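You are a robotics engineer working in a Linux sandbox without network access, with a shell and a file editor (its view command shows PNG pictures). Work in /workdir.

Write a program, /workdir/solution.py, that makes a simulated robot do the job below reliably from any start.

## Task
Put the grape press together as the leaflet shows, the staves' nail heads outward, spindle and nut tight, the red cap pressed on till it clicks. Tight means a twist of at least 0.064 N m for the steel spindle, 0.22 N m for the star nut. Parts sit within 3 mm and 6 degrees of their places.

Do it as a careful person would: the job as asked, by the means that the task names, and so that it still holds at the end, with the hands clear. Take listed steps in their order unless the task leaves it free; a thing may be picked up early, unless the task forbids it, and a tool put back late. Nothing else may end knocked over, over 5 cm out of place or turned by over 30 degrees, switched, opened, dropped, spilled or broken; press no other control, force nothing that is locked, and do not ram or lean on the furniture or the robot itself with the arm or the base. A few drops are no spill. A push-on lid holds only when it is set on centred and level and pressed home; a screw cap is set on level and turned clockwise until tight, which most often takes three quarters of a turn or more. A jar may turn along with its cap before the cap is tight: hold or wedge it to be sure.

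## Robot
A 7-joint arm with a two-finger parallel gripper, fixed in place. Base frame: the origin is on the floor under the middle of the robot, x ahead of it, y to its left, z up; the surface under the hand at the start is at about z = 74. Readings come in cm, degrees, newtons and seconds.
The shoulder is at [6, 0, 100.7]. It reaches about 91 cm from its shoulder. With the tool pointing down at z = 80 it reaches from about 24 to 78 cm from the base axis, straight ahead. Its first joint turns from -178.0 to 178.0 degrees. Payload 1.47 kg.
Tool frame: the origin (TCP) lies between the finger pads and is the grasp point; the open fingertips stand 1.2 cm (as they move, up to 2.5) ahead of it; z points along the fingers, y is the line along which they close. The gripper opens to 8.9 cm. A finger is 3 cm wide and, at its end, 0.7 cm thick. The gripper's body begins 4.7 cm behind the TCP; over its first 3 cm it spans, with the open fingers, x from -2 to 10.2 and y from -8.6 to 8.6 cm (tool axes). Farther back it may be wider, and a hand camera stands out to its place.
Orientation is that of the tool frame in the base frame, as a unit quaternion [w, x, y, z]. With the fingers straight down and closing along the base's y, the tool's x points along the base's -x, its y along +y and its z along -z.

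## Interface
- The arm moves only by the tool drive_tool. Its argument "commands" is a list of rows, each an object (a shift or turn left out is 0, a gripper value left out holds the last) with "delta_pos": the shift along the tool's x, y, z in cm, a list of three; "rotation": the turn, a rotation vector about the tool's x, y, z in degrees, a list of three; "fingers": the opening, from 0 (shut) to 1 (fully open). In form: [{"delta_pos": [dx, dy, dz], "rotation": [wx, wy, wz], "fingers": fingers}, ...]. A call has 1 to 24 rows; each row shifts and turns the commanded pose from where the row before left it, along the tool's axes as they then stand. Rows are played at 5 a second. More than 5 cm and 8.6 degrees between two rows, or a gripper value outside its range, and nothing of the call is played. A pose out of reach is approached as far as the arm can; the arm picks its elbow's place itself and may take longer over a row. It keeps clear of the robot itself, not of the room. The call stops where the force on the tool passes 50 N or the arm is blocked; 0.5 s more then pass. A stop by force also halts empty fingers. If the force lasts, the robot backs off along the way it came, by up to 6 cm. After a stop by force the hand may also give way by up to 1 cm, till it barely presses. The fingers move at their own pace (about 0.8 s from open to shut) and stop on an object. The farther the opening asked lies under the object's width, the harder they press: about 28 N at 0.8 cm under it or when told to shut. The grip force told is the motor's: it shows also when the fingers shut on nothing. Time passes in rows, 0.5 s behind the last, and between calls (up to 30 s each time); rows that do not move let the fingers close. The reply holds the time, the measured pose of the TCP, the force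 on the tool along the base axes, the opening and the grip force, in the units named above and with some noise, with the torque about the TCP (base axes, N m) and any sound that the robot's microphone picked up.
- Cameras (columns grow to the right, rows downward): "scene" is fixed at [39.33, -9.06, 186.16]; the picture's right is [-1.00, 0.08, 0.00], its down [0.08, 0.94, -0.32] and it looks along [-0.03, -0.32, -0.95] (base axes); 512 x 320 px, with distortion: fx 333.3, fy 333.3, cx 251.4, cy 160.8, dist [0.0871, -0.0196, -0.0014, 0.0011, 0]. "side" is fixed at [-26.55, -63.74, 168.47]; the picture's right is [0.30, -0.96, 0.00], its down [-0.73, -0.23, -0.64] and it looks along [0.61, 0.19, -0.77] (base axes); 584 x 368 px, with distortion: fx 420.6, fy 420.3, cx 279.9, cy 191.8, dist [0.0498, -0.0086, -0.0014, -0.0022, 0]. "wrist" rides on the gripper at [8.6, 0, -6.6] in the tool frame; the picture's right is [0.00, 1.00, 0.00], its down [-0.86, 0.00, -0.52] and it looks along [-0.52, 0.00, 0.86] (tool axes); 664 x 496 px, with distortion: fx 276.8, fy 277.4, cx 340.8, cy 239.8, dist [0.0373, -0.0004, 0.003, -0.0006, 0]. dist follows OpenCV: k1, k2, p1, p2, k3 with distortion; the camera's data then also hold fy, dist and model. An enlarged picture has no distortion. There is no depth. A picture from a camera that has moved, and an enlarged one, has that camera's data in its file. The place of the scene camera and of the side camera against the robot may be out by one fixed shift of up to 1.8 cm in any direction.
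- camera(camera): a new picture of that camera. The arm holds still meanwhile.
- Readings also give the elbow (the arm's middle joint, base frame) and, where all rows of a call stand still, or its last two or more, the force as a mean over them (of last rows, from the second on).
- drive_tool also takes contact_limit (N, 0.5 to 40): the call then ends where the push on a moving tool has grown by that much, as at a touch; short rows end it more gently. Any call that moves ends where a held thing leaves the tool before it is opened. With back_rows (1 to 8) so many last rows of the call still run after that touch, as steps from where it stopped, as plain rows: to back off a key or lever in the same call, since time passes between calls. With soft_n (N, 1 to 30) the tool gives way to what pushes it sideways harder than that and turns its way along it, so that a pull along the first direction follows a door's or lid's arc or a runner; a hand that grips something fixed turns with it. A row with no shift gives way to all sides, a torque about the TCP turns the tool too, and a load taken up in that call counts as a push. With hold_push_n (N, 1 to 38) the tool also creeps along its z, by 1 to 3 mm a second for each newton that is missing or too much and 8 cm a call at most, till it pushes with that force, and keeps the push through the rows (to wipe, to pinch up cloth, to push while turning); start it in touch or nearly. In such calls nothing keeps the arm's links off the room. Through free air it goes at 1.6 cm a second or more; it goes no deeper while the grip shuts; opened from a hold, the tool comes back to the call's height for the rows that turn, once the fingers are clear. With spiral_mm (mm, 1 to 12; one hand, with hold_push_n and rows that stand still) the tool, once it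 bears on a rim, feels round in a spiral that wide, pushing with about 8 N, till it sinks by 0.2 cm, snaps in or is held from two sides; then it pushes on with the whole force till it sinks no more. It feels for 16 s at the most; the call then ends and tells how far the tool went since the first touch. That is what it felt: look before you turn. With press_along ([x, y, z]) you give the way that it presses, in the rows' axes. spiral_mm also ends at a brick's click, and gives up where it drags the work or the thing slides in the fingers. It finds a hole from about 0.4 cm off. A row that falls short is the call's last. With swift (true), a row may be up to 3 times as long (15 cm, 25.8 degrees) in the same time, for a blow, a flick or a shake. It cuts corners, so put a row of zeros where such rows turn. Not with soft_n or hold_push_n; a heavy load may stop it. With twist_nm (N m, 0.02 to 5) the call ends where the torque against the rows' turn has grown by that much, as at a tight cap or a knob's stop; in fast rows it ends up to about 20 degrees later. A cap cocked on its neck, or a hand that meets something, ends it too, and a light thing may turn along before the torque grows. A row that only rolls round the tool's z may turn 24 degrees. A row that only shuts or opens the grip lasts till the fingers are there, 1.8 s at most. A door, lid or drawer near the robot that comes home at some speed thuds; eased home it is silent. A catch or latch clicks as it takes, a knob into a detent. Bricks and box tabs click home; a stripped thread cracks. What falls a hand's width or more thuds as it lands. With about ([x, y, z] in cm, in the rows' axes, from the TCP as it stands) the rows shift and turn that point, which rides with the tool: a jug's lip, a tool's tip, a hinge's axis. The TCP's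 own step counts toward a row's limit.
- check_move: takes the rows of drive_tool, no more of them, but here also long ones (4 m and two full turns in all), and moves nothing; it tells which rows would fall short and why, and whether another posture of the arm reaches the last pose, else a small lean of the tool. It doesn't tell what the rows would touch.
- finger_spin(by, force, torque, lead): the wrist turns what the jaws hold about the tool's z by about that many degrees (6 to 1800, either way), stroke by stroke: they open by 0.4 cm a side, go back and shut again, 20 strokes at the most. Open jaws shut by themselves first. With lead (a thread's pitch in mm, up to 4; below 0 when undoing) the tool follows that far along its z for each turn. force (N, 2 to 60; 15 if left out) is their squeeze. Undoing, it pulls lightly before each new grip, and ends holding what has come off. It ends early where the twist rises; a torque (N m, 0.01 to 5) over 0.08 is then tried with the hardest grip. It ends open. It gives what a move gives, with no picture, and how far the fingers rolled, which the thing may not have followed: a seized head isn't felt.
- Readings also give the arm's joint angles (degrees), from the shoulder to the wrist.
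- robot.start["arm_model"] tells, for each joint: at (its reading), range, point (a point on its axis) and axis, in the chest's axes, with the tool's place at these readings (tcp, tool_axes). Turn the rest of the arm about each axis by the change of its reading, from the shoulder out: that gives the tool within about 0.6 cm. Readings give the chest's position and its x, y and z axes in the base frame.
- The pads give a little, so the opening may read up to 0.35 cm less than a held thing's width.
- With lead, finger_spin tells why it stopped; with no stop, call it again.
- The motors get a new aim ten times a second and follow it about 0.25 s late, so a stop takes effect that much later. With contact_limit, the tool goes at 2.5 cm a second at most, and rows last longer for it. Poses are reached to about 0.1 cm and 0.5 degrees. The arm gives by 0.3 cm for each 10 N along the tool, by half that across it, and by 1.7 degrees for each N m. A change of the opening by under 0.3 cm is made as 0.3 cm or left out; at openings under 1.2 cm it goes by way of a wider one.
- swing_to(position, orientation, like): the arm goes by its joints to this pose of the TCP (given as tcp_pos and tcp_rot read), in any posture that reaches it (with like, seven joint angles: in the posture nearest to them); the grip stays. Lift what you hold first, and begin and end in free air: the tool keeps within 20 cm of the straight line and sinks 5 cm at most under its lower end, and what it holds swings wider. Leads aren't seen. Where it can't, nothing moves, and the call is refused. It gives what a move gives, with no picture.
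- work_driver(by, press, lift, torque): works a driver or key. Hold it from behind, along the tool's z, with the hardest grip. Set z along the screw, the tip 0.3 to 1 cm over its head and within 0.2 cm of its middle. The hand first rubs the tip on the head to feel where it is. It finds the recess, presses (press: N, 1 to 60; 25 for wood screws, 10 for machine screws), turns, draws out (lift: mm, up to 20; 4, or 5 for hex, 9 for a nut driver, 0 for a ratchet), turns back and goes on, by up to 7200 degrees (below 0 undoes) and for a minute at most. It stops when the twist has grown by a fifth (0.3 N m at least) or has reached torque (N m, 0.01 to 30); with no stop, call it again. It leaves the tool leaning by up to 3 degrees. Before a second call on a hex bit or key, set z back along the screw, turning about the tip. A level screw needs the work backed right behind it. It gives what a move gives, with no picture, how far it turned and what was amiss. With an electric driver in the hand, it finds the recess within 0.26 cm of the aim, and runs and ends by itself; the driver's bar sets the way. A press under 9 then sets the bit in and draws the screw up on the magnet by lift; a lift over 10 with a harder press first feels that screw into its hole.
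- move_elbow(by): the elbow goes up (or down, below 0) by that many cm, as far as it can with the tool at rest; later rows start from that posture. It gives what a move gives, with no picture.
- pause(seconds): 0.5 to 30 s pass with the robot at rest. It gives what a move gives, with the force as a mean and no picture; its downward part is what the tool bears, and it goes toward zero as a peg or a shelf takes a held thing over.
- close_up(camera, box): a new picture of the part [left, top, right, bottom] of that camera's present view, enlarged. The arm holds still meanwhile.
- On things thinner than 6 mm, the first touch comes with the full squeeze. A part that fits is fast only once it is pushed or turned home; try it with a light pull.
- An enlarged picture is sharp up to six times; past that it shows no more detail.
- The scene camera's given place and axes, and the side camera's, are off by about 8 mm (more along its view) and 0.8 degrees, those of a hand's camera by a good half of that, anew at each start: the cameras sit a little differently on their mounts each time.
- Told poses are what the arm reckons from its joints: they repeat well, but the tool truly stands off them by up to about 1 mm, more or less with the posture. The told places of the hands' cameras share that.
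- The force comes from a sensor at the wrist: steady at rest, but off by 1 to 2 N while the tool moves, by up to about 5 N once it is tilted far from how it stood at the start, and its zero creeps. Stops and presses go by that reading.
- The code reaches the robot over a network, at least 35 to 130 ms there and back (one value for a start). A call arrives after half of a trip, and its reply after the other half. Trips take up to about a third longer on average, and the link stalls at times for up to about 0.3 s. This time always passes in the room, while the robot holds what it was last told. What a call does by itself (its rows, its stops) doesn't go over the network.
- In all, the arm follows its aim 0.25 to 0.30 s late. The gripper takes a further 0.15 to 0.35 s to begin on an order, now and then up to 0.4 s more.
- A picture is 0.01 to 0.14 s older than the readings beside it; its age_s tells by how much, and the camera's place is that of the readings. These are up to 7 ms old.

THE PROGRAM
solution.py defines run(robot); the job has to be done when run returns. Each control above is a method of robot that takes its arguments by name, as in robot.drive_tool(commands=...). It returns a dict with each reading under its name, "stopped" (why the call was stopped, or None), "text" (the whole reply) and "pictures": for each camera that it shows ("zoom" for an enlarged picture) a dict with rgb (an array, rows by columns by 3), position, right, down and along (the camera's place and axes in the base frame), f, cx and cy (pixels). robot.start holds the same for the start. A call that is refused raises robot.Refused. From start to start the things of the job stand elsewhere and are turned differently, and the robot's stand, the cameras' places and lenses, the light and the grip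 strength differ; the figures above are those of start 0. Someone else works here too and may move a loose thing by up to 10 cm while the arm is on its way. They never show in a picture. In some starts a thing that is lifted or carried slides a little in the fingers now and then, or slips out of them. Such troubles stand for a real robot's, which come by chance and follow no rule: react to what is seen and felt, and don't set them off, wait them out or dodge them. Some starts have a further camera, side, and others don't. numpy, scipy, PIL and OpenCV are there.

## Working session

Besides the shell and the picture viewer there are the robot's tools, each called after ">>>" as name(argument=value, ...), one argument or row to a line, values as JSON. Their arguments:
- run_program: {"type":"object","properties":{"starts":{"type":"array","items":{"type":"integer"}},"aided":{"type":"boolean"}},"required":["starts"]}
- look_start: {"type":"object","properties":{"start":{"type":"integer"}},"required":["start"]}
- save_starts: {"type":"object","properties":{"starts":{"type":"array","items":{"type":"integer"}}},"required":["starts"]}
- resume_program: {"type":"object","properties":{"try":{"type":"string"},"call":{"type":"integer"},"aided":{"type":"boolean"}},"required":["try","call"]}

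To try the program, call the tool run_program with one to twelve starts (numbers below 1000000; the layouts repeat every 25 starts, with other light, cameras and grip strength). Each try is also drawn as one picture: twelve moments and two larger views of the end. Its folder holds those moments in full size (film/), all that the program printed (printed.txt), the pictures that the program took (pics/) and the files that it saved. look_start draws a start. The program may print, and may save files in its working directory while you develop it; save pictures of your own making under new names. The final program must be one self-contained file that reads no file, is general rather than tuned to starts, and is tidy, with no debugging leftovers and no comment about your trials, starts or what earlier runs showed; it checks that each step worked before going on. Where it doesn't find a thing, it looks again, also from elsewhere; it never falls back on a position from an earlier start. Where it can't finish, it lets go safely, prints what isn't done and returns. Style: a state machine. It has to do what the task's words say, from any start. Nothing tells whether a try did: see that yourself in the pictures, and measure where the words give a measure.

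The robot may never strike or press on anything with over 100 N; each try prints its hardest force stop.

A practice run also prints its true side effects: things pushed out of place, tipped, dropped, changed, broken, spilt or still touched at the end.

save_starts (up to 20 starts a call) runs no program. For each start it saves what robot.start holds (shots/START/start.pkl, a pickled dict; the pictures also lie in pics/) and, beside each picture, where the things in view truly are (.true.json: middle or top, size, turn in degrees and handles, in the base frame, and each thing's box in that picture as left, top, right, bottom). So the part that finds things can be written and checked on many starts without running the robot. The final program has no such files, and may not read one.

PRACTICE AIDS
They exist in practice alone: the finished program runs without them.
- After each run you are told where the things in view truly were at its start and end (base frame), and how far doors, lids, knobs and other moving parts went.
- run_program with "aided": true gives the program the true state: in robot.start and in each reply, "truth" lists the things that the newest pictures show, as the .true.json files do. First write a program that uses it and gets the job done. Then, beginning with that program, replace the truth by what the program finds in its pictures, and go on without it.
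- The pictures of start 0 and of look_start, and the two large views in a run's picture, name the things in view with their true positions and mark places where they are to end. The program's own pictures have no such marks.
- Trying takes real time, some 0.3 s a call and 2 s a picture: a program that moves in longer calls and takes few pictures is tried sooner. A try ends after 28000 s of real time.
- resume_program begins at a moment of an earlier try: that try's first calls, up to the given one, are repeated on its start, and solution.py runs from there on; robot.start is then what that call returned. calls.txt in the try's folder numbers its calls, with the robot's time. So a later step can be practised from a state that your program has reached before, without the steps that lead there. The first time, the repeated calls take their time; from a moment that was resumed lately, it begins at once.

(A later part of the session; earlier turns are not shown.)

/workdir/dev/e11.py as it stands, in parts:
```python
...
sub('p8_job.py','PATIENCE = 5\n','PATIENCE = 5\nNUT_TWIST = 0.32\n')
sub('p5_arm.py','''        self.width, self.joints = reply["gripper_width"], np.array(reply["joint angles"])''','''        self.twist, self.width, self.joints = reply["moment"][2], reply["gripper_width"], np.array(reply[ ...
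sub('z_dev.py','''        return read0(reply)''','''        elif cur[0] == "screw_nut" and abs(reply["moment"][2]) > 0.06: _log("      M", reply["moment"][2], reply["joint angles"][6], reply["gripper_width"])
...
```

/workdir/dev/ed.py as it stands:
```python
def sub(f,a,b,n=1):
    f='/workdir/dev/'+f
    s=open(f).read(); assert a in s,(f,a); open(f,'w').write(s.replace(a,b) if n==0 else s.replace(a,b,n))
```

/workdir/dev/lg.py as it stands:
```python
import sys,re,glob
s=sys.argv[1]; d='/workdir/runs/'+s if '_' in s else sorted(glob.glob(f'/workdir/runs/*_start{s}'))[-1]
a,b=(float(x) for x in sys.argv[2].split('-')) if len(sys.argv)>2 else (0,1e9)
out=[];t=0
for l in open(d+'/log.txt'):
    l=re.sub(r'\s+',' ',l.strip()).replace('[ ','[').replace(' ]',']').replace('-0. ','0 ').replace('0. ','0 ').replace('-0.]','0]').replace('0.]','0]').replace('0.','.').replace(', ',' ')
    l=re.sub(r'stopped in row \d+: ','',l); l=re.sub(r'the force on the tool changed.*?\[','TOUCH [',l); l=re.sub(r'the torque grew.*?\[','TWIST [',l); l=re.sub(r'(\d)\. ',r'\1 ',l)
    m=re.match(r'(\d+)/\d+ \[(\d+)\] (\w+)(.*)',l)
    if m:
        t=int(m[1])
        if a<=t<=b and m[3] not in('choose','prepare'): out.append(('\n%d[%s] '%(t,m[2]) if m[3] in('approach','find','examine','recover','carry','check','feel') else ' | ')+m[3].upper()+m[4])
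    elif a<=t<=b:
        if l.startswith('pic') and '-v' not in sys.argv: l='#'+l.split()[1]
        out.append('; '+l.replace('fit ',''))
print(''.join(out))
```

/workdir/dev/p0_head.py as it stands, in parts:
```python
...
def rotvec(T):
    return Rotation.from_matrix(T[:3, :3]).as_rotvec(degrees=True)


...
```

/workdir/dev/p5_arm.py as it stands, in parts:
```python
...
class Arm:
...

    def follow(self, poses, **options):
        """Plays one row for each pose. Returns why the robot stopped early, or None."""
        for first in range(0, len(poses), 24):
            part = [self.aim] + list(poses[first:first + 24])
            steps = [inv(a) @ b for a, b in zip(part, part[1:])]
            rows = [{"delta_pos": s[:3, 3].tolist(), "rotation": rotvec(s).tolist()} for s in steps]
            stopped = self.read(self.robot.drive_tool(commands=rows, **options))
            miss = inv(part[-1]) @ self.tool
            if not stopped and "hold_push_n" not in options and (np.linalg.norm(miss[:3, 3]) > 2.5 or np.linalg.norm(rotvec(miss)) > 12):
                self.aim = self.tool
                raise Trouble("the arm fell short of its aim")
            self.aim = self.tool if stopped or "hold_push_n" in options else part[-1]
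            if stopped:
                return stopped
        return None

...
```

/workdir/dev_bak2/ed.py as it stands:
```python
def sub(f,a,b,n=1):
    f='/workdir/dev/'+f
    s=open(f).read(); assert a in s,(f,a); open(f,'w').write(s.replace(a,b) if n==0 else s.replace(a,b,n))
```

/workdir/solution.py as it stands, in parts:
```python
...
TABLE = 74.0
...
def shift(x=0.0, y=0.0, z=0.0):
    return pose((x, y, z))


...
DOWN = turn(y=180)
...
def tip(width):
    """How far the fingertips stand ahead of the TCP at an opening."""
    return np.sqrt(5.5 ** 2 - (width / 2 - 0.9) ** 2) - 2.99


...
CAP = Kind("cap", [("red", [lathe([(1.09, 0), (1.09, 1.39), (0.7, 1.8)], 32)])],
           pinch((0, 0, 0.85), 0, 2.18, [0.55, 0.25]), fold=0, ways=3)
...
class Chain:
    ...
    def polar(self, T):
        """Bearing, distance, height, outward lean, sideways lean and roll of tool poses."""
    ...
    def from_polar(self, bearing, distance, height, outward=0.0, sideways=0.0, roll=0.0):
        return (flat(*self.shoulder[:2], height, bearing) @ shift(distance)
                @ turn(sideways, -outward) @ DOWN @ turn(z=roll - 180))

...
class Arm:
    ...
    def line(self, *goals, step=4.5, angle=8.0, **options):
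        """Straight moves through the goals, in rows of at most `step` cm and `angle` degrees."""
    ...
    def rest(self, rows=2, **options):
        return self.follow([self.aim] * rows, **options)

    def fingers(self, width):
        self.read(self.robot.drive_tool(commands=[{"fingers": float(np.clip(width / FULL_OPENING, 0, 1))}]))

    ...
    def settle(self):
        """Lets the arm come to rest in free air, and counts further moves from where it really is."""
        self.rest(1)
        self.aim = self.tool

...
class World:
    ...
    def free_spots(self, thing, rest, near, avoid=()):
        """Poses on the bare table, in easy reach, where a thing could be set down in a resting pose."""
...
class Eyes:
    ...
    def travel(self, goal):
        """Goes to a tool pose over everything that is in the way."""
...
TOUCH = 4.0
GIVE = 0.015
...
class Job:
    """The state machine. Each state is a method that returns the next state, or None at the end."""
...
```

```bash
cd /workdir/dev && for s in 55 60; do echo "== $s"; awk '/\[17\] choose/{p=1} /\[18\] choose/{p=0} p' ../runs/026_start$s/log.txt | grep -v "fit red\|fit cap" | cut -c1-190 | head -90; done
```

```text
== 55
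925/1256 [17] choose 
925/1256 [17] prepare 
925/1257 [17] approach cap w2.2 o3.8 take [13. 43. 77.  0. -0.  3.] leave [56. 62. 97. -0.  0.  9.] -> pan
      pic 72 err [0. 0. 0.] q [ 38   5 -25 136   3  40   0]
932/1262 [17] grasp 
938/1268 [17] carry w 2.16 F [ 0.   0.8 -0.4]
      pic 73 err [0. 0. 0.] q [62 29 -9 72  4 78  7]
      fit pan+ r0.25 s0.75 [ 0.03 -0.04  0.  ] [-0.  -0.   0.1]
943/1276 [17] lower 
      stop stopped in row 14: the force on the tool changed by as much as was asked; the commanded pose now lies on the r  [40.53 50.96 97.09] F [0.0, 0.6, 0.2] M [-0.09, -0.01, 0.0] w 2.16
948/1286 [17] release [-0.01  0.07 -0.02] F [0.  0.6 0.2]
949/1289 [17] fasten 
949/1289 [17] press_cap 
      stop None snap [40.57 50.82 98.5 ] F [-1.0, -1.4, 25.7] M [-0.19, 0.09, 0.0] w 0.0
   TROUBLE the cap did not click
972/1362 [17] recover 
973/1363 [17] choose 
973/1363 [17] examine 
      pic 74 err [0. 0. 0.] q [ 63  28 -10  64   5  88  33]
      pic 75 err [0. 0. 0.] q [ 53  28   2  63  -1  89 -46]
      pic 76 err [0. 0. 0.] q [ 69  35 -22  55  12  92 111]
      out cap 1.02 [40.6 50.9 95.2] [ 0. -0. -1.] 0.95 [40.6 50.9 94.9] [-0.  0.  1.]
987/1406 [17] choose 
987/1406 [17] resume 
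987/1406 [17] fasten 
987/1406 [17] press_cap 
1018/1425 [17] check 
      pic 77 err [0. 0. 0.] q [ 70  33 -23  60  13  90 109]
      fit pan+ r0.25 s0.75 [-0.05  0.03  0.  ] [-0.  0. -0.]
== 60
1026/1465 [17] choose 
1026/1465 [17] examine 
      pic 73 err [0. 0. 0.] q [ 47   6 -16 130   2  45  -2]
      pic 74 err [0. 0. 0.] q [ 57   8 -24 127   4  45  78]
      pic 75 err [0. 0. 0.] q [ 39   7 -10 128   2  45 -83]
      out cap 1.35 [46.  24.  74.9] [-0. -0. -1.] 1.24 [46.  24.  74.6] [-0.01  0.01  1.  ]
1041/1488 [17] choose 
1041/1488 [17] prepare 
1041/1489 [17] approach cap w2.2 o3.8 take [31. 47. 77. -0.  0. -4.] leave [59. 62. 97. -0.  0.  9.] -> pan
      pic 76 err [0. 0. 0.] q [ 49  11 -18 128   5  42  -8]
1056/1497 [17] grasp 
1061/1501 [17] carry w 2.16 F [0.  0.5 0.4]
      pic 77 err [0. 0. 0.] q [64 31 -7 70  4 80  8]
      fit pan+ r0.25 s0.77 [ 0.01  0.02 -0.01] [-0.  0.  0.]
1065/1506 [17] lower 
1070/1513 [17] release [ 0.01 -0.01 -0.01] F [0.  0.2 3.4]
1071/1516 [17] fasten 
1071/1516 [17] press_cap 
   TROUBLE the cap did not click
1095/1585 [17] recover 
1096/1586 [17] choose 
1096/1586 [17] examine 
      pic 78 err [0. 0. 0.] q [66 30 -9 61  4 89 33]
      pic 79 err [0. 0. 0.] q [ 56  30   4  60  -2  90 -45]
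      pic 80 err [0. 0. 0.] q [ 71  38 -20  50  12  94 111]
      out cap 1.05 [37.8 53.5 95.2] [-0.   -0.02 -1.  ] 0.92 [37.8 53.5 94.9] [-0.01 -0.02  1.  ]
1110/1633 [17] choose 
1110/1633 [17] resume 
1110/1633 [17] fasten 
1110/1633 [17] press_cap 
      stop None snap [37.73 53.53 98.44] F [-0.9, -0.9, 27.0] M [-0.13, 0.04, 0.01] w 0.0
   TROUBLE the cap did not click
1154/1714 [17] recover 
1155/1715 [17] choose 
1155/1715 [17] examine 
      pic 81 err [0. 0. 0.] q [ 67  30 -10  60   5  89  44]
      pic 82 err [0. 0. 0.] q [ 57  30   3  61  -1  90 -35]
      pic 83 err [0. 0. 0.] q [  52   36   12   51   -7   93 -113]
      out cap 1.01 [37.7 53.5 95.1] [ 0.01 -0.02 -1.  ] 0.91 [37.7 53.5 94.8] [0.02 0.02 1.  ]
1168/1744 [17] choose 
1168/1744 [17] resume 
1168/1744 [17] fasten 
1168/1744 [17] press_cap 
      stop stopped in row 11: the force on the tool changed by as much as was asked; the commanded pose now lies on the r  [37.74 53.5  98.47] F [0.0, 0.5, 1.1] M [-0.11, 0.0, 0.0] w 0.0
1197/1763 [17] check 
      pic 84 err [0. 0. 0.] q [  51   34   14   57   -8   91 -111]
      fit pan+ r0.25 s0.80 [ 0.01  0.01 -0.  ] [-0.   0.  -0.1]
```

```bash
cd /workdir/dev && grep -n -A22 "def press_cap" ../dev_bak2/p8_job.py; ls ../runs/026_start55; awk '$0 ~ /t *=? *9(4[89]|[567][0-9])/' ../runs/026_start55/calls.txt | head -5; sed -n 1,3p ../runs/026_start55/calls.txt
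```

```text
482:    def press_cap(self):
483-        """Presses the cap with the shut fingertips, a little harder each time, until it clicks."""
484-        arm = self.arm
485-        self.eyes.travel(shift(z=3) @ arm.aim)
486-        arm.fingers(0)
487-        top = shift(*apply(self.thing.pose, (0, 0, 1.8))) @ turn(z=yaw_of(arm.aim @ DOWN)) @ DOWN @ shift(z=-tip(0))
488-        arm.line(shift(z=0.8) @ top, step=1.0)
489-        arm.line(shift(z=-0.2) @ top, step=0.17, contact_limit=TOUCH)
490-        for _ in range(18):
491-            clicked = any("snap" in sound or "click" in sound for sound in arm.heard)
492-            if clicked or arm.force[2] > 46:
493-                break
494-            arm.line(shift(*GIVE * arm.force[:2], -0.12) @ arm.aim)
495-        arm.line(shift(z=2) @ arm.aim, step=0.5)
496-        arm.fingers(4)
497-        if not clicked:
498-            raise Trouble("the cap did not click")
499-        return self.check
500-
501-    # ---- trouble, and the end
502-
503-    def troubled(self, state, trouble):
504-        print(f"Trouble in '{state.__name__}': {trouble}")
calls.txt
end.pkl
film
film.png
log.txt
meta.pkl
pics
printed.txt
solution.py
start.pkl
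1 1.0 s drive_tool
2 6.4 s drive_tool
3 8.6 s drive_tool
```

```bash
cd /workdir/dev && awk '$2>=947 && $2<=974' ../runs/026_start55/calls.txt | tr '\n' ';'; echo; grep -h "snap" ../runs/02[2-6]_*/log.txt | cut -c1-170; for s in 52 56; do awk '/\[17\] press_cap/{p=1} /\[18\] choose/{p=0} p' ../runs/026_start$s/log.txt | cut -c1-190 | head; done;  awk '$2>=918 && $2<=942' ../runs/026_start52/calls.txt | tr '\n' ';'
```

```text
541 947.5 s drive_tool;542 948.6 s drive_tool;543 949.9 s drive_tool;544 951.2 s drive_tool;545 952.0 s drive_tool;546 954.8 s drive_tool;547 955.6 s drive_tool;548 956.4 s drive_tool;549 957.2 s drive_tool;550 957.9 s drive_tool;551 958.7 s drive_tool;552 959.5 s drive_tool;553 960.3 s drive_tool;554 961.0 s drive_tool;555 961.8 s drive_tool;556 962.6 s drive_tool;557 963.4 s drive_tool;558 964.2 s drive_tool;559 964.9 s drive_tool;560 965.7 s drive_tool;561 966.5 s drive_tool;562 967.3 s drive_tool;563 968.1 s drive_tool;564 968.8 s drive_tool;565 970.2 s drive_tool;566 971.6 s drive_tool;567 973.0 s drive_tool;
      stop None snap [57.92 11.37 98.49] F [-3.2, -0.7, 13.4] M [-0.06, 0.13, -0.01] w 0.0
      stop None snap [48.61 44.65 98.46] F [-1.7, -2.4, 14.8] M [0.04, 0.08, 0.01] w 0.0
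      stop None snap [53.9  36.69 98.53] F [-2.4, -1.6, 14.6] M [-0.12, 0.07, 0.02] w 0.0
      stop None snap [68.34  7.33 98.47] F [-1.7, -0.2, 19.4] M [-0.05, 0.14, 0.01] w 0.0
      stop None snap [46.68 45.8  98.47] F [-1.1, -2.3, 22.3] M [-0.15, 0.12, 0.01] w 0.0
      stop None snap [40.74 50.8  98.43] F [-1.5, -1.5, 22.1] M [-0.02, 0.05, -0.02] w 0.0
      stop None snap [61.69  5.85 98.49] F [-1.8, 0.0, 18.9] M [0.02, 0.07, 0.0] w 0.0
      stop None snap [68.66  6.06 98.41] F [-2.1, 0.0, 23.2] M [0.02, 0.26, 0.0] w 0.0
      stop None snap [35.92 51.23 98.47] F [-1.3, -1.9, 19.6] M [-0.15, 0.05, -0.01] w 0.0
      stop stopped in row 3: it sank and bears again, or is held from two sides; the commanded pose is now the measured o snap [ 54.5  -40.13  97.02] F [-0.4, 0.3, 0.8] M
      stop None snap [49.03 44.13 98.79] F [-2.0, -1.9, 17.4] M [-0.07, 0.02, -0.01] w 0.0
      stop None snap [68.32  7.37 98.46] F [-2.0, -0.1, 17.5] M [0.12, 0.28, 0.01] w 0.0
      stop None snap [40.57 50.82 98.5 ] F [-1.0, -1.4, 25.7] M [-0.19, 0.09, 0.0] w 0.0
      stop None snap [61.64  5.62 98.39] F [-2.1, -0.3, 20.6] M [-0.06, -0.03, 0.0] w 0.0
      stop None snap [37.73 53.53 98.44] F [-0.9, -0.9, 27.0] M [-0.13, 0.04, 0.01] w 0.0
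923/1297 [17] press_cap 
      stop None snap [68.32  7.37 98.46] F [-2.0, -0.1, 17.5] M [0.12, 0.28, 0.01] w 0.0
941/1346 [17] check 
      pic 68 err [0. 0. 0.] q [ 7 33  0 59  0 88 -8]
      fit pan+ r0.25 s0.74 [0.01 0.03 0.  ] [0. 0. 0.]
      fit cap r0.50 s0.88 [-0.01  0.01  0.07] [0.2 0.1 0. ]
917/1358 [17] press_cap 
      stop None snap [61.64  5.62 98.39] F [-2.1, -0.3, 20.6] M [-0.06, -0.03, 0.0] w 0.0
937/1406 [17] check 
      pic 69 err [0. 0. 0.] q [ 7 16 -1 85  0 79  2]
      fit pan+ r0.25 s0.79 [0.05 0.01 0.  ] [ 0. -0.  0.]
      fit cap r0.50 s0.83 [0.11 0.   0.07] [-0.2  1.1  0. ]
508 918.7 s drive_tool;509 922.1 s drive_tool;510 923.3 s drive_tool;511 924.5 s drive_tool;512 925.9 s drive_tool;513 926.8 s drive_tool;514 929.5 s drive_tool;515 930.3 s drive_tool;516 931.1 s drive_tool;517 931.9 s drive_tool;518 932.7 s drive_tool;519 933.5 s drive_tool;520 934.3 s drive_tool;521 935.1 s drive_tool;522 935.9 s drive_tool;523 936.7 s drive_tool;524 937.5 s drive_tool;525 938.5 s drive_tool;526 939.9 s drive_tool;527 941.3 s drive_tool;
```

```bash
cd /workdir/dev && cat p[0-9]_*.py > ../solution.py && cat >> ../solution.py <<'E'

def run(robot):
    np.set_printoptions(precision=2, suppress=True, linewidth=200)
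    job = Job(robot); arm = job.arm; w = job.world
    state = job.survey
    while state != job.choose: state = state()
    cap = next(t for t in w.parts if t.kind is CAP)
    spot = w.free_spots(cap, CAP.rests[0], w.pan.middle)[0][0]
    b, d = arm.chain.polar(spot @ DOWN)[:2]
    arm.fingers(0)
    top = arm.chain.from_polar(b, d, TABLE + tip(0))
    job.eyes.travel(shift(z=1.5) @ top)
    arm.line(shift(z=-0.2) @ top, step=0.17, contact_limit=TOUCH)
    print(d, arm.tool[2, 3], arm.aim[2, 3], arm.force)
    for k in range(18):
        if arm.force[2] > 40: break
        arm.line(shift(*GIVE * arm.force[:2], -0.12) @ arm.aim)
        print(k, round(arm.tool[2, 3], 2), round(arm.aim[2, 3], 2), arm.force)
    print(arm.reply["text"])
    arm.line(shift(z=3) @ arm.aim, step=0.5); arm.settle()
    arm.line(shift(z=-0.2) @ top, step=0.17, contact_limit=TOUCH)
    for push in (10, 17, 24, 31, 38, 38):
        s = arm.rest(5, hold_push_n=push)
        print(push, arm.reply["t"], s, arm.tool[:3, 3], arm.force)
    print(arm.reply["text"])
    for k in range(4):
        robot_reply = robot.drive_tool(commands=[{"delta_pos": [0, 0, 0.15]}]); print(robot_reply["stopped"], robot_reply["ft_force"], robot_reply["tcp_pos"])
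        if robot_reply["ft_force"][2] > 45 or robot_reply["stopped"]: break
    for k in range(8):
        robot_reply = robot.drive_tool(commands=[{"delta_pos": [0, 0, -0.5]}]); print(robot_reply["stopped"], robot_reply["ft_force"], robot_reply["tcp_pos"])
E
```

```text
(no output)
```

>>> run_program(
  starts=[60],
)

```text
start 60: the program ran to its end; ended at 116 s after 69 calls; force stops 1, the hardest at 51 N; side effects: none; picture: runs/027_start60/film.png
truly, at the start (base frame, cm): press pan middle [45.1, 54.4, 78.3], turned -41.0 degrees; oak stave middle [13.8, 60.5, 79.2], turned -45.0 degrees; oak stave middle [17.3, 64.0, 79.2], turned -45.0 degrees; oak stave middle [20.9, 67.5, 79.2], turned -45.0 degrees; oak stave middle [24.4, 71.1, 79.2], turned -45.0 degrees; oak stave middle [27.9, 74.6, 79.2], turned -45.0 degrees; oak stave middle [17.3, 56.9, 79.2], turned -45.0 degrees; oak stave middle [20.9, 60.5, 79.2], turned -45.0 degrees; oak stave middle [24.4, 64.0, 79.2], turned -45.0 degrees; oak stave middle [27.9, 67.5, 79.2], turned -45.0 degrees; oak stave middle [31.5, 71.1, 79.2], turned -45.0 degrees; drain grid middle [65.1, 37.5, 75.7], turned -18.0 degrees; iron hoop middle [25.2, 42.9, 74.7], turned -41.0 degrees; pressing board middle [58.4, 25.3, 78.0], turned -176.0 degrees; pressing board middle [71.6, 14.3, 78.0], turned -140.0 degrees; thrust plate middle [40.9, 16.7, 74.5], turned -30.0 degrees
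truly, at the end (base frame, cm): press pan middle [45.1, 54.4, 78.3], turned -41.0 degrees; oak stave middle [13.8, 60.5, 79.2], turned -45.0 degrees; oak stave middle [17.3, 64.0, 79.2], turned -45.0 degrees; oak stave middle [20.9, 67.5, 79.2], turned -45.0 degrees; oak stave middle [24.4, 71.1, 79.2], turned -45.0 degrees; oak stave middle [27.9, 74.6, 79.2], turned -45.0 degrees; oak stave middle [17.3, 56.9, 79.2], turned -45.0 degrees; oak stave middle [20.9, 60.5, 79.2], turned -45.0 degrees; oak stave middle [24.4, 64.0, 79.2], turned -45.0 degrees; oak stave middle [27.9, 67.5, 79.2], turned -45.0 degrees; oak stave middle [31.5, 71.1, 79.2], turned -45.0 degrees; drain grid middle [65.1, 37.5, 75.7], turned -18.0 degrees; iron hoop middle [25.2, 42.9, 74.7], turned -41.0 degrees; pressing board middle [58.4, 25.3, 78.0], turned -176.0 degrees; pressing board middle [71.6, 14.3, 78.0], turned -140.0 degrees; thrust plate middle [40.9, 16.7, 74.5], turned -30.0 degrees
50.99019513592785 76.45 76.45 [ 0.3 -0.1  0.4]
0 76.45 76.33 [ 0.  -0.8  2.6]
1 76.45 76.21 [-0.8 -1.5  5.1]
2 76.45 76.09 [-1.8 -1.6  8.1]
3 76.44 75.97 [-2.7 -2.5 10.4]
4 76.44 75.85 [-1.7 -2.3 11.5]
5 76.44 75.73 [-2.3 -2.9 13.5]
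6 76.45 75.61 [-1.3 -1.5 14.4]
7 76.45 75.49 [-2.3 -2.7 17.9]
8 76.44 75.37 [-3.1 -3.4 20.1]
9 76.45 75.25 [-2.2 -2.3 21.2]
10 76.45 75.13 [-2.3 -2.5 22.9]
11 76.45 75.01 [-3.1 -3.4 24.8]
12 76.45 74.89 [-2.5 -2.7 27.3]
13 76.45 74.77 [-1.7 -2.9 28.7]
14 76.45 74.65 [-2.5 -2.2 30.3]
15 76.45 74.53 [-3.  -2.7 31.9]
16 76.45 74.41 [-2.1 -2.9 33.5]
17 76.45 74.29 [-3.4 -4.2 37.1]
t: 91.6
tcp_pos: [40.04, 37.96, 76.45]
tcp_rot: [-0.001, 0.912, 0.411, 0.006]
ft_force: [-3.4, -4.2, 37.1]
moment: [-0.49, 0.5, 0.0]
gripper_width: 0.0
grip_force: 23.2
joint angles: [39.7, 25.9, 8.5, 119.9, -7.0, 34.0, 4.6]
elbow: [18.9, 11.79, 124.8]
joints allow a turn about the tool's z of: [220.0, -210.0]
chest position: [-0.05, -0.05, 100.71]
chest axes: [[1.0, 0.0, 0.0006], [0.0, 1.0, 0.0005], [-0.0006, -0.0005, 1.0]]
10 98.9 None [39.92 38.01 76.43] [-1.68 -2.19  9.32]
17 100.6 None [39.92 38.01 76.43] [-3.61 -4.48 16.09]
24 102.2 None [39.92 38.01 76.43] [-6.17 -7.42 23.49]
31 103.8 None [39.92 38.01 76.43] [ -8.44 -10.11  30.23]
38 105.4 None [39.92 38.01 76.43] [-10.88 -12.91  37.43]
38 107.0 None [39.92 38.01 76.43] [-11.01 -13.09  37.86]
t: 107.0
tcp_pos: [39.92, 38.01, 76.43]
tcp_rot: [0.001, 0.913, 0.408, 0.0]
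ft_force: [-11.0, -12.8, 37.6]
mean force: [-11.01, -13.09, 37.86]
moment: [-0.32, 0.35, -0.01]
gripper_width: 0.0
grip_force: 22.5
joint angles: [39.6, 26.2, 8.8, 119.2, -6.8, 35.0, 4.9]
elbow: [19.11, 11.81, 124.71]
joints allow a turn about the tool's z of: [210.0, -210.0]
chest position: [-0.06, -0.07, 100.71]
chest axes: [[1.0, 0.0, 0.0007], [0.0, 1.0, 0.0007], [-0.0007, -0.0007, 1.0]]
None [-12.2, -14.4, 41.3] [39.92, 38.01, 76.43]
None [-13.0, -15.5, 43.5] [39.92, 38.01, 76.43]
stopped in row 1: the force on the tool passed its limit at 51 N (the readings are from after the stop); the commanded pose is now the measured one [-0.1, -0.8, 2.8] [40.02, 38.02, 76.44]
None [0.1, -0.1, 0.1] [40.08, 38.02, 76.81]
None [0.7, -0.2, 0.5] [40.0, 38.11, 77.29]
None [0.5, -0.2, 0.0] [40.04, 38.1, 77.84]
None [0.4, 0.0, -0.1] [40.02, 38.05, 78.35]
None [0.3, 0.1, 0.1] [39.99, 38.05, 78.87]
None [0.6, -0.3, 0.3] [39.97, 38.12, 79.38]
None [0.5, 0.0, 0.1] [39.93, 38.02, 79.81]
None [0.3, -0.3, 0.3] [40.02, 38.06, 80.32]
```

```bash
cd /workdir/dev && python - <<'E'
from ed import sub
sub('p8_job.py','''        for _ in range(18):
            clicked = any("snap" in sound or "click" in sound for sound in arm.heard)
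            if clicked or arm.force[2] > 46:
                break
            arm.line(shift(*GIVE * arm.force[:2], -0.12) @ arm.aim)
        arm.line(shift(z=2) @ arm.aim, step=0.5)
        arm.fingers(4)
        if not clicked:
''','''        while not arm.heard_click() and arm.force[2] < 45 and arm.aim[2, 3] > top[2, 3] - 5.5 and arm.tool[2, 3] > top[2, 3] - 0.8:
            if arm.line(shift(*GIVE * arm.force[:2], -0.13) @ arm.aim):
                break
        arm.line(shift(z=2) @ top, step=0.5)
        arm.fingers(4)
        if not arm.heard_click():
''')
sub('p5_arm.py','''            if not stopped and "hold_push_n" not in options and (np.linalg.norm(miss[:3, 3]) > 2.5 or np.linalg.norm(rotvec(miss)) > 12):
''','''            free = not stopped and "hold_push_n" not in options and np.linalg.norm(self.force) < 15
            if free and (np.linalg.norm(miss[:3, 3]) > 2.5 or np.linalg.norm(rotvec(miss)) > 12):
''')
sub('p5_arm.py','''    def follow(self, poses, **options):''','''    def heard_click(self):
        return any("snap" in sound or "click" in sound for sound in self.heard)

    def follow(self, poses, **options):''')
E
python lg.py 026_start51 | grep -n -B3 -A6 "TROUBLE" | cut -c1-420; python lg.py 026_start51 1270-1500 | cut -c1-900
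```

```text
12-166[0] APPROACH spindle w1.2 o2.8 take [10 54 88 0 0 -1.] leave [46 62 94 0 0 -96.] -> pan; #17; stand+ r.25 s.78 [-.01 -.11 0] [0 0 0]; spindle r.25 s.89 [-.01 0 0] [-.1 .6 0]; colour .56 | GRASP
13-178[0] CARRY w 1.16 F [.1 .4 -1.4]; #18; spindle r.25 s.82 [.08 .01 .05] [-.1 .2 0]; pan+ r.25 s.78 [.07 .09 -.02] [0 0 0] | LOWER; stop TOUCH [49.12 44.2 94.2] F [-1.0 -.2 -.1] M [-.01 -.02 .0] w 1.12 | START_THREAD [-.06 .01 -.04] F [-1 -.2 -.1]; stop TOUCH [49.13 44.15 94.14] F [-2.7 -.6 -3.6] M [-.07 .09 -.02] w 1.12 | RELEASE [-.05 -.04 -.1] F [-2.8 -.5 -3.5] | FASTEN | SCREW_SPINDLE; stop TWIST [49.16 44.17 
14-300[0] CHECK; #19; pan+ r.25 s.80 [-.11 -.09 -.02] [0 0 -.1]; spindle r.50 s.95 [-.02 .03 -.04] [-.2 -.2 0]; colour .38
15:302[1] APPROACH drain grid w2.2 o3.8 take [25 82 79 36 3 -5.] leave [46 60 86 36 -2 4.] -> pan; #20; drain grid r.70 s.95 [.34 .08 .01] [0 0 .1] | GRASP; stop TOUCH [8.95 34.43 78.93] F [.1 .1 .4] M [.01 -.01 .01] w 3.76; TROUBLE the fingers met something on their way to the drain grid
16-313[1] RECOVER
17-314[1] EXAMINE; #21; #22; #23; out drain grid 1.28 [82 35.1 74.9] [0 0 -1.] .75 [82 35.2 75.7] [-.1 -.18 .98]
18:324[1] APPROACH drain grid w2.2 o3.8 take [25 82 79 36 -3 5.] leave [46 60 86 36 -2 4.] -> pan; #24; drain grid r.25 s.97 [.04 -.07 .01] [0 0 0] | GRASP; stop TOUCH [8.82 34.66 78.92] F [.5 .0 .9] M [.0 .04 .0] w 3.8; TROUBLE the fingers met something on their way to the drain grid
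19-347[1] RECOVER
20-349[1] EXAMINE; #25; #26; #27; out drain grid 1.26 [82 35 75.] [0 0 -1.] .79 [82.1 35.1 76.8] [-.24 -.38 .9]
21-360[1] APPROACH drain grid w2.2 o3.8 take [25 82 79 36 -4 6.] leave [46 60 86 36 -2 4.] -> pan; #28; drain grid r.25 s.96 [.05 .01 -.01] [-.1 -.1 0] | GRASP
22-386[1] CARRY w 2.2 F [.2 .1 -.6]; #29; drain grid r.25 s.87 [.1 -.01 .11] [0 -.1 0]; pan+ r.25 s.82 [.04 .24 0] [0 0 0] | LOWER | RELEASE [.03 .04 -.03] F [.1 .3 .1]
23-402[1] CHECK; #30; pan+ r.25 s.71 [-.01 .08 -.01] [0 0 .1]; drain grid r.50 s.93 [0 -.02 -.03] [0 -.2 0]
24-404[2] APPROACH stave w.8 o2.4 take [70 56 85 0 0 -83.] leave [45 68 91 0 0 93.] -> pan; #31; rack+ r.25 s.84 [.11 -.06 -.04] [0 0 .1]; stave r.25 s.87 [-.01 .02 0] [-.2 0 .1] | GRASP
--
60-787[11] CARRY w .8 F [.6 -.1 -.5]; #69; stave r.25 s.90 [-.01 .01 .01] [-.2 -.8 0]; pan+ r.25 s.73 [.16 .03 0] [0 0 0] | LOWER | RELEASE [-.03 -.06 .84] F [.3 -.2 -.3]
61-797[11] CHECK; #70; pan+ r.25 s.72 [0 0 0] [0 0 -.1]; stave r.50 s.98 [-.03 -.01 -.1] [.2 -.4 0]
62-800[12] EXAMINE; #71; #72; #73; out hoop 1.12 [10 63.9 74.7] [.01 0 1.] 1.04 [10 63.9 74.7] [0 0 -1.]
63:814[12] APPROACH hoop w1.0 o2.6 take [86 56 77 0 0 -3.] leave [38 62 91 0 0 -94.] -> pan; #74; hoop r.25 s.82 [.01 0 -.04] [.4 -.4 .5] | GRASP; stop TOUCH [9.96 55.47 76.86] F [.9 -.4 1.2] M [.02 .07 .0] w 2.6; TROUBLE the fingers met something on their way to the hoop
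64-837[12] RECOVER
65-838[12] EXAMINE; #75; #76; #77; out hoop 1.09 [10 64 74.7] [0 0 1.] .95 [10 64 74.7] [0 0 -1.]
66-853[12] APPROACH hoop w1.0 o2.6 take [86 56 77 0 0 -4.] leave [38 62 91 0 0 -94.] -> pan; #78; hoop r.25 s.81 [.01 -.02 -.04] [.4 -.3 .3] | GRASP; stop TOUCH [9.96 55.49 76.83] F [.5 -.6 1.2] M [.01 .06 .01] w 2.6
67-880[12] CARRY w 1.0 F [.4 -.8 -2.1]; #79; hoop r.25 s.96 [-.04 .01 .11] [0 -.6 .1]; pan+ r.25 s.70 [-.01 -.01 0] [0 0 .4] | LOWER | RELEASE [-.06 .19 -.13] F [.6 -.6 1.2]
68-894[12] CHECK; #80; pan+ r.25 s.62 [.02 .03 -.01] [0 0 -.2]; hoop r.50 s.94 [-.1 .02 -.16] [.1 1.5 .2]
69-896[13] APPROACH pressing board w4.0 o5.6 take [17 66 83 0 0 -39.] leave [46 63 91 0 0 3.] -> pan; #81; pressing board r.70 s.80 [0 -.16 0] [0 0 -.1] | GRASP
 | LOWER; stop TOUCH [59.82 32.37 79.94] F [-.2 -.4 1.1] M [.02 -.01 -.01] w 5.48 | RELEASE [-.06 .04 .19] F [-.2 -.4 1.1]
1277[18] CHECK; #109; pan+ r.25 s.69 [.09 .02 -.01] [0 0 .2]; cup r.50 s.89 [0 -.09 .14] [.7 .1 0]
1280[19] EXAMINE; #110; #111; #112; out spout 1.28 [44.2 59.2 75.4] [.39 0 -.92] 1.03 [45 59.9 75.9] [0 0 -1.]
1292[19] APPROACH spout w2.5 o4.1 take [57 72 77 7 -2 16.] leave [62 65 77 0 7 -88.] -> table22; #113; spout r.25 s.82 [0 .03 0] [.1 0 -.2] | GRASP
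1322[19] CARRY w 2.6 F [-.5 -.3 0]; #114; spout r.25 s.82 [.06 0 .03] [0 .7 .1] | LOWER | RELEASE [.03 .05 -.07] F [-.7 -.7 3.3]
1333[19] CHECK
1335[19] EXAMINE; #115; #116; #117; out spout 1.32 [38.1 56 75.4] [.39 0 -.92] 1.07 [37.1 56.6 75.9] [0 0 -1.]
1346[19] APPROACH spout w2.5 o4.1 take [61 65 77 0 -23 -89.] leave [34 62 83 0 0 82.] -> pan; #118; spout r.25 s.90 [.1 -.03 .01] [.5 0 .3] | GRASP
1374[19] CARRY w 2.6 F [-.4 0 -.2]; #119; spout r.25 s.81 [-.04 0 -.03] [0 -.9 -.1]; pan+ r.25 s.83 [-.16 0 -.01] [0 0 0] | LOWER; stop TOUCH [57.45 35.1 82.91] F [-.4 -.5 .4] M [.01 -.01 -.01] w 2.6 | RELEASE [-.03 .03 .16] F [-.4 -.5 .4]
1396[19] CHECK; #120; pan+ r.25 s.74 [.04 .02 -.02] [0 0 0]; spout r.50 s.84 [.05 -.03 -.01] [1 .9 -.4] | REVIEW; #121; #122; #123; pan+ r.25 s.73 [-.08 -.08 0] [0 0 .1]; stave r.50 s.83 [-.06 .02 .11] [-.2 -.7 0]; pan+ r.25 s.69 [-.03 .01 0] [0 0 0]; stave r.50 s.81 [-.09 .1 .26] [-1.1 -1 .2]; pan+ r.25 s.69 [-.01 0 0] [0 0 0]; stave r.50 s.89 [-.09 -.03 .15] [.3 -1 -.5]; pan+ r.25 s.69 [0 0 0] [0 0 0]; stave r.50 s.74 [-.02 .1 .17] [-1.1 -.3 -.3]; pan+ r.25 s.69 [0 0 0] [0 0 0]; stave r.50 s.88 [-.04 -.03 .19] [.4 -.4 -.4]; pan+ r.25 s.69 [0 0 0] [0 0 0]; stave r.50 s.69 [.06 .02 -.08] [-.2 .5 -.6]; pan+ r.25 s.69 [0 0 0] [0 0 0]; stave r.50 s.82 [.02 -.02 .19] [.3 .1 -.1]; pan+ r.25 s.68 [0 0 0] [0 0 0]; stave r.50 s.85 [.11 .11 .29] [-1.3 1.2 -.2]; colour .52; pan+ r.25 s.69 [0 0 0] [0 0 0]; stave r.50 s.86 [.07 0 .2] [.2 .8 .2]; pan+ r.25 s.68 [0 0 0] [0 0 0]; stave r.50 s.76 [.1 .0
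```

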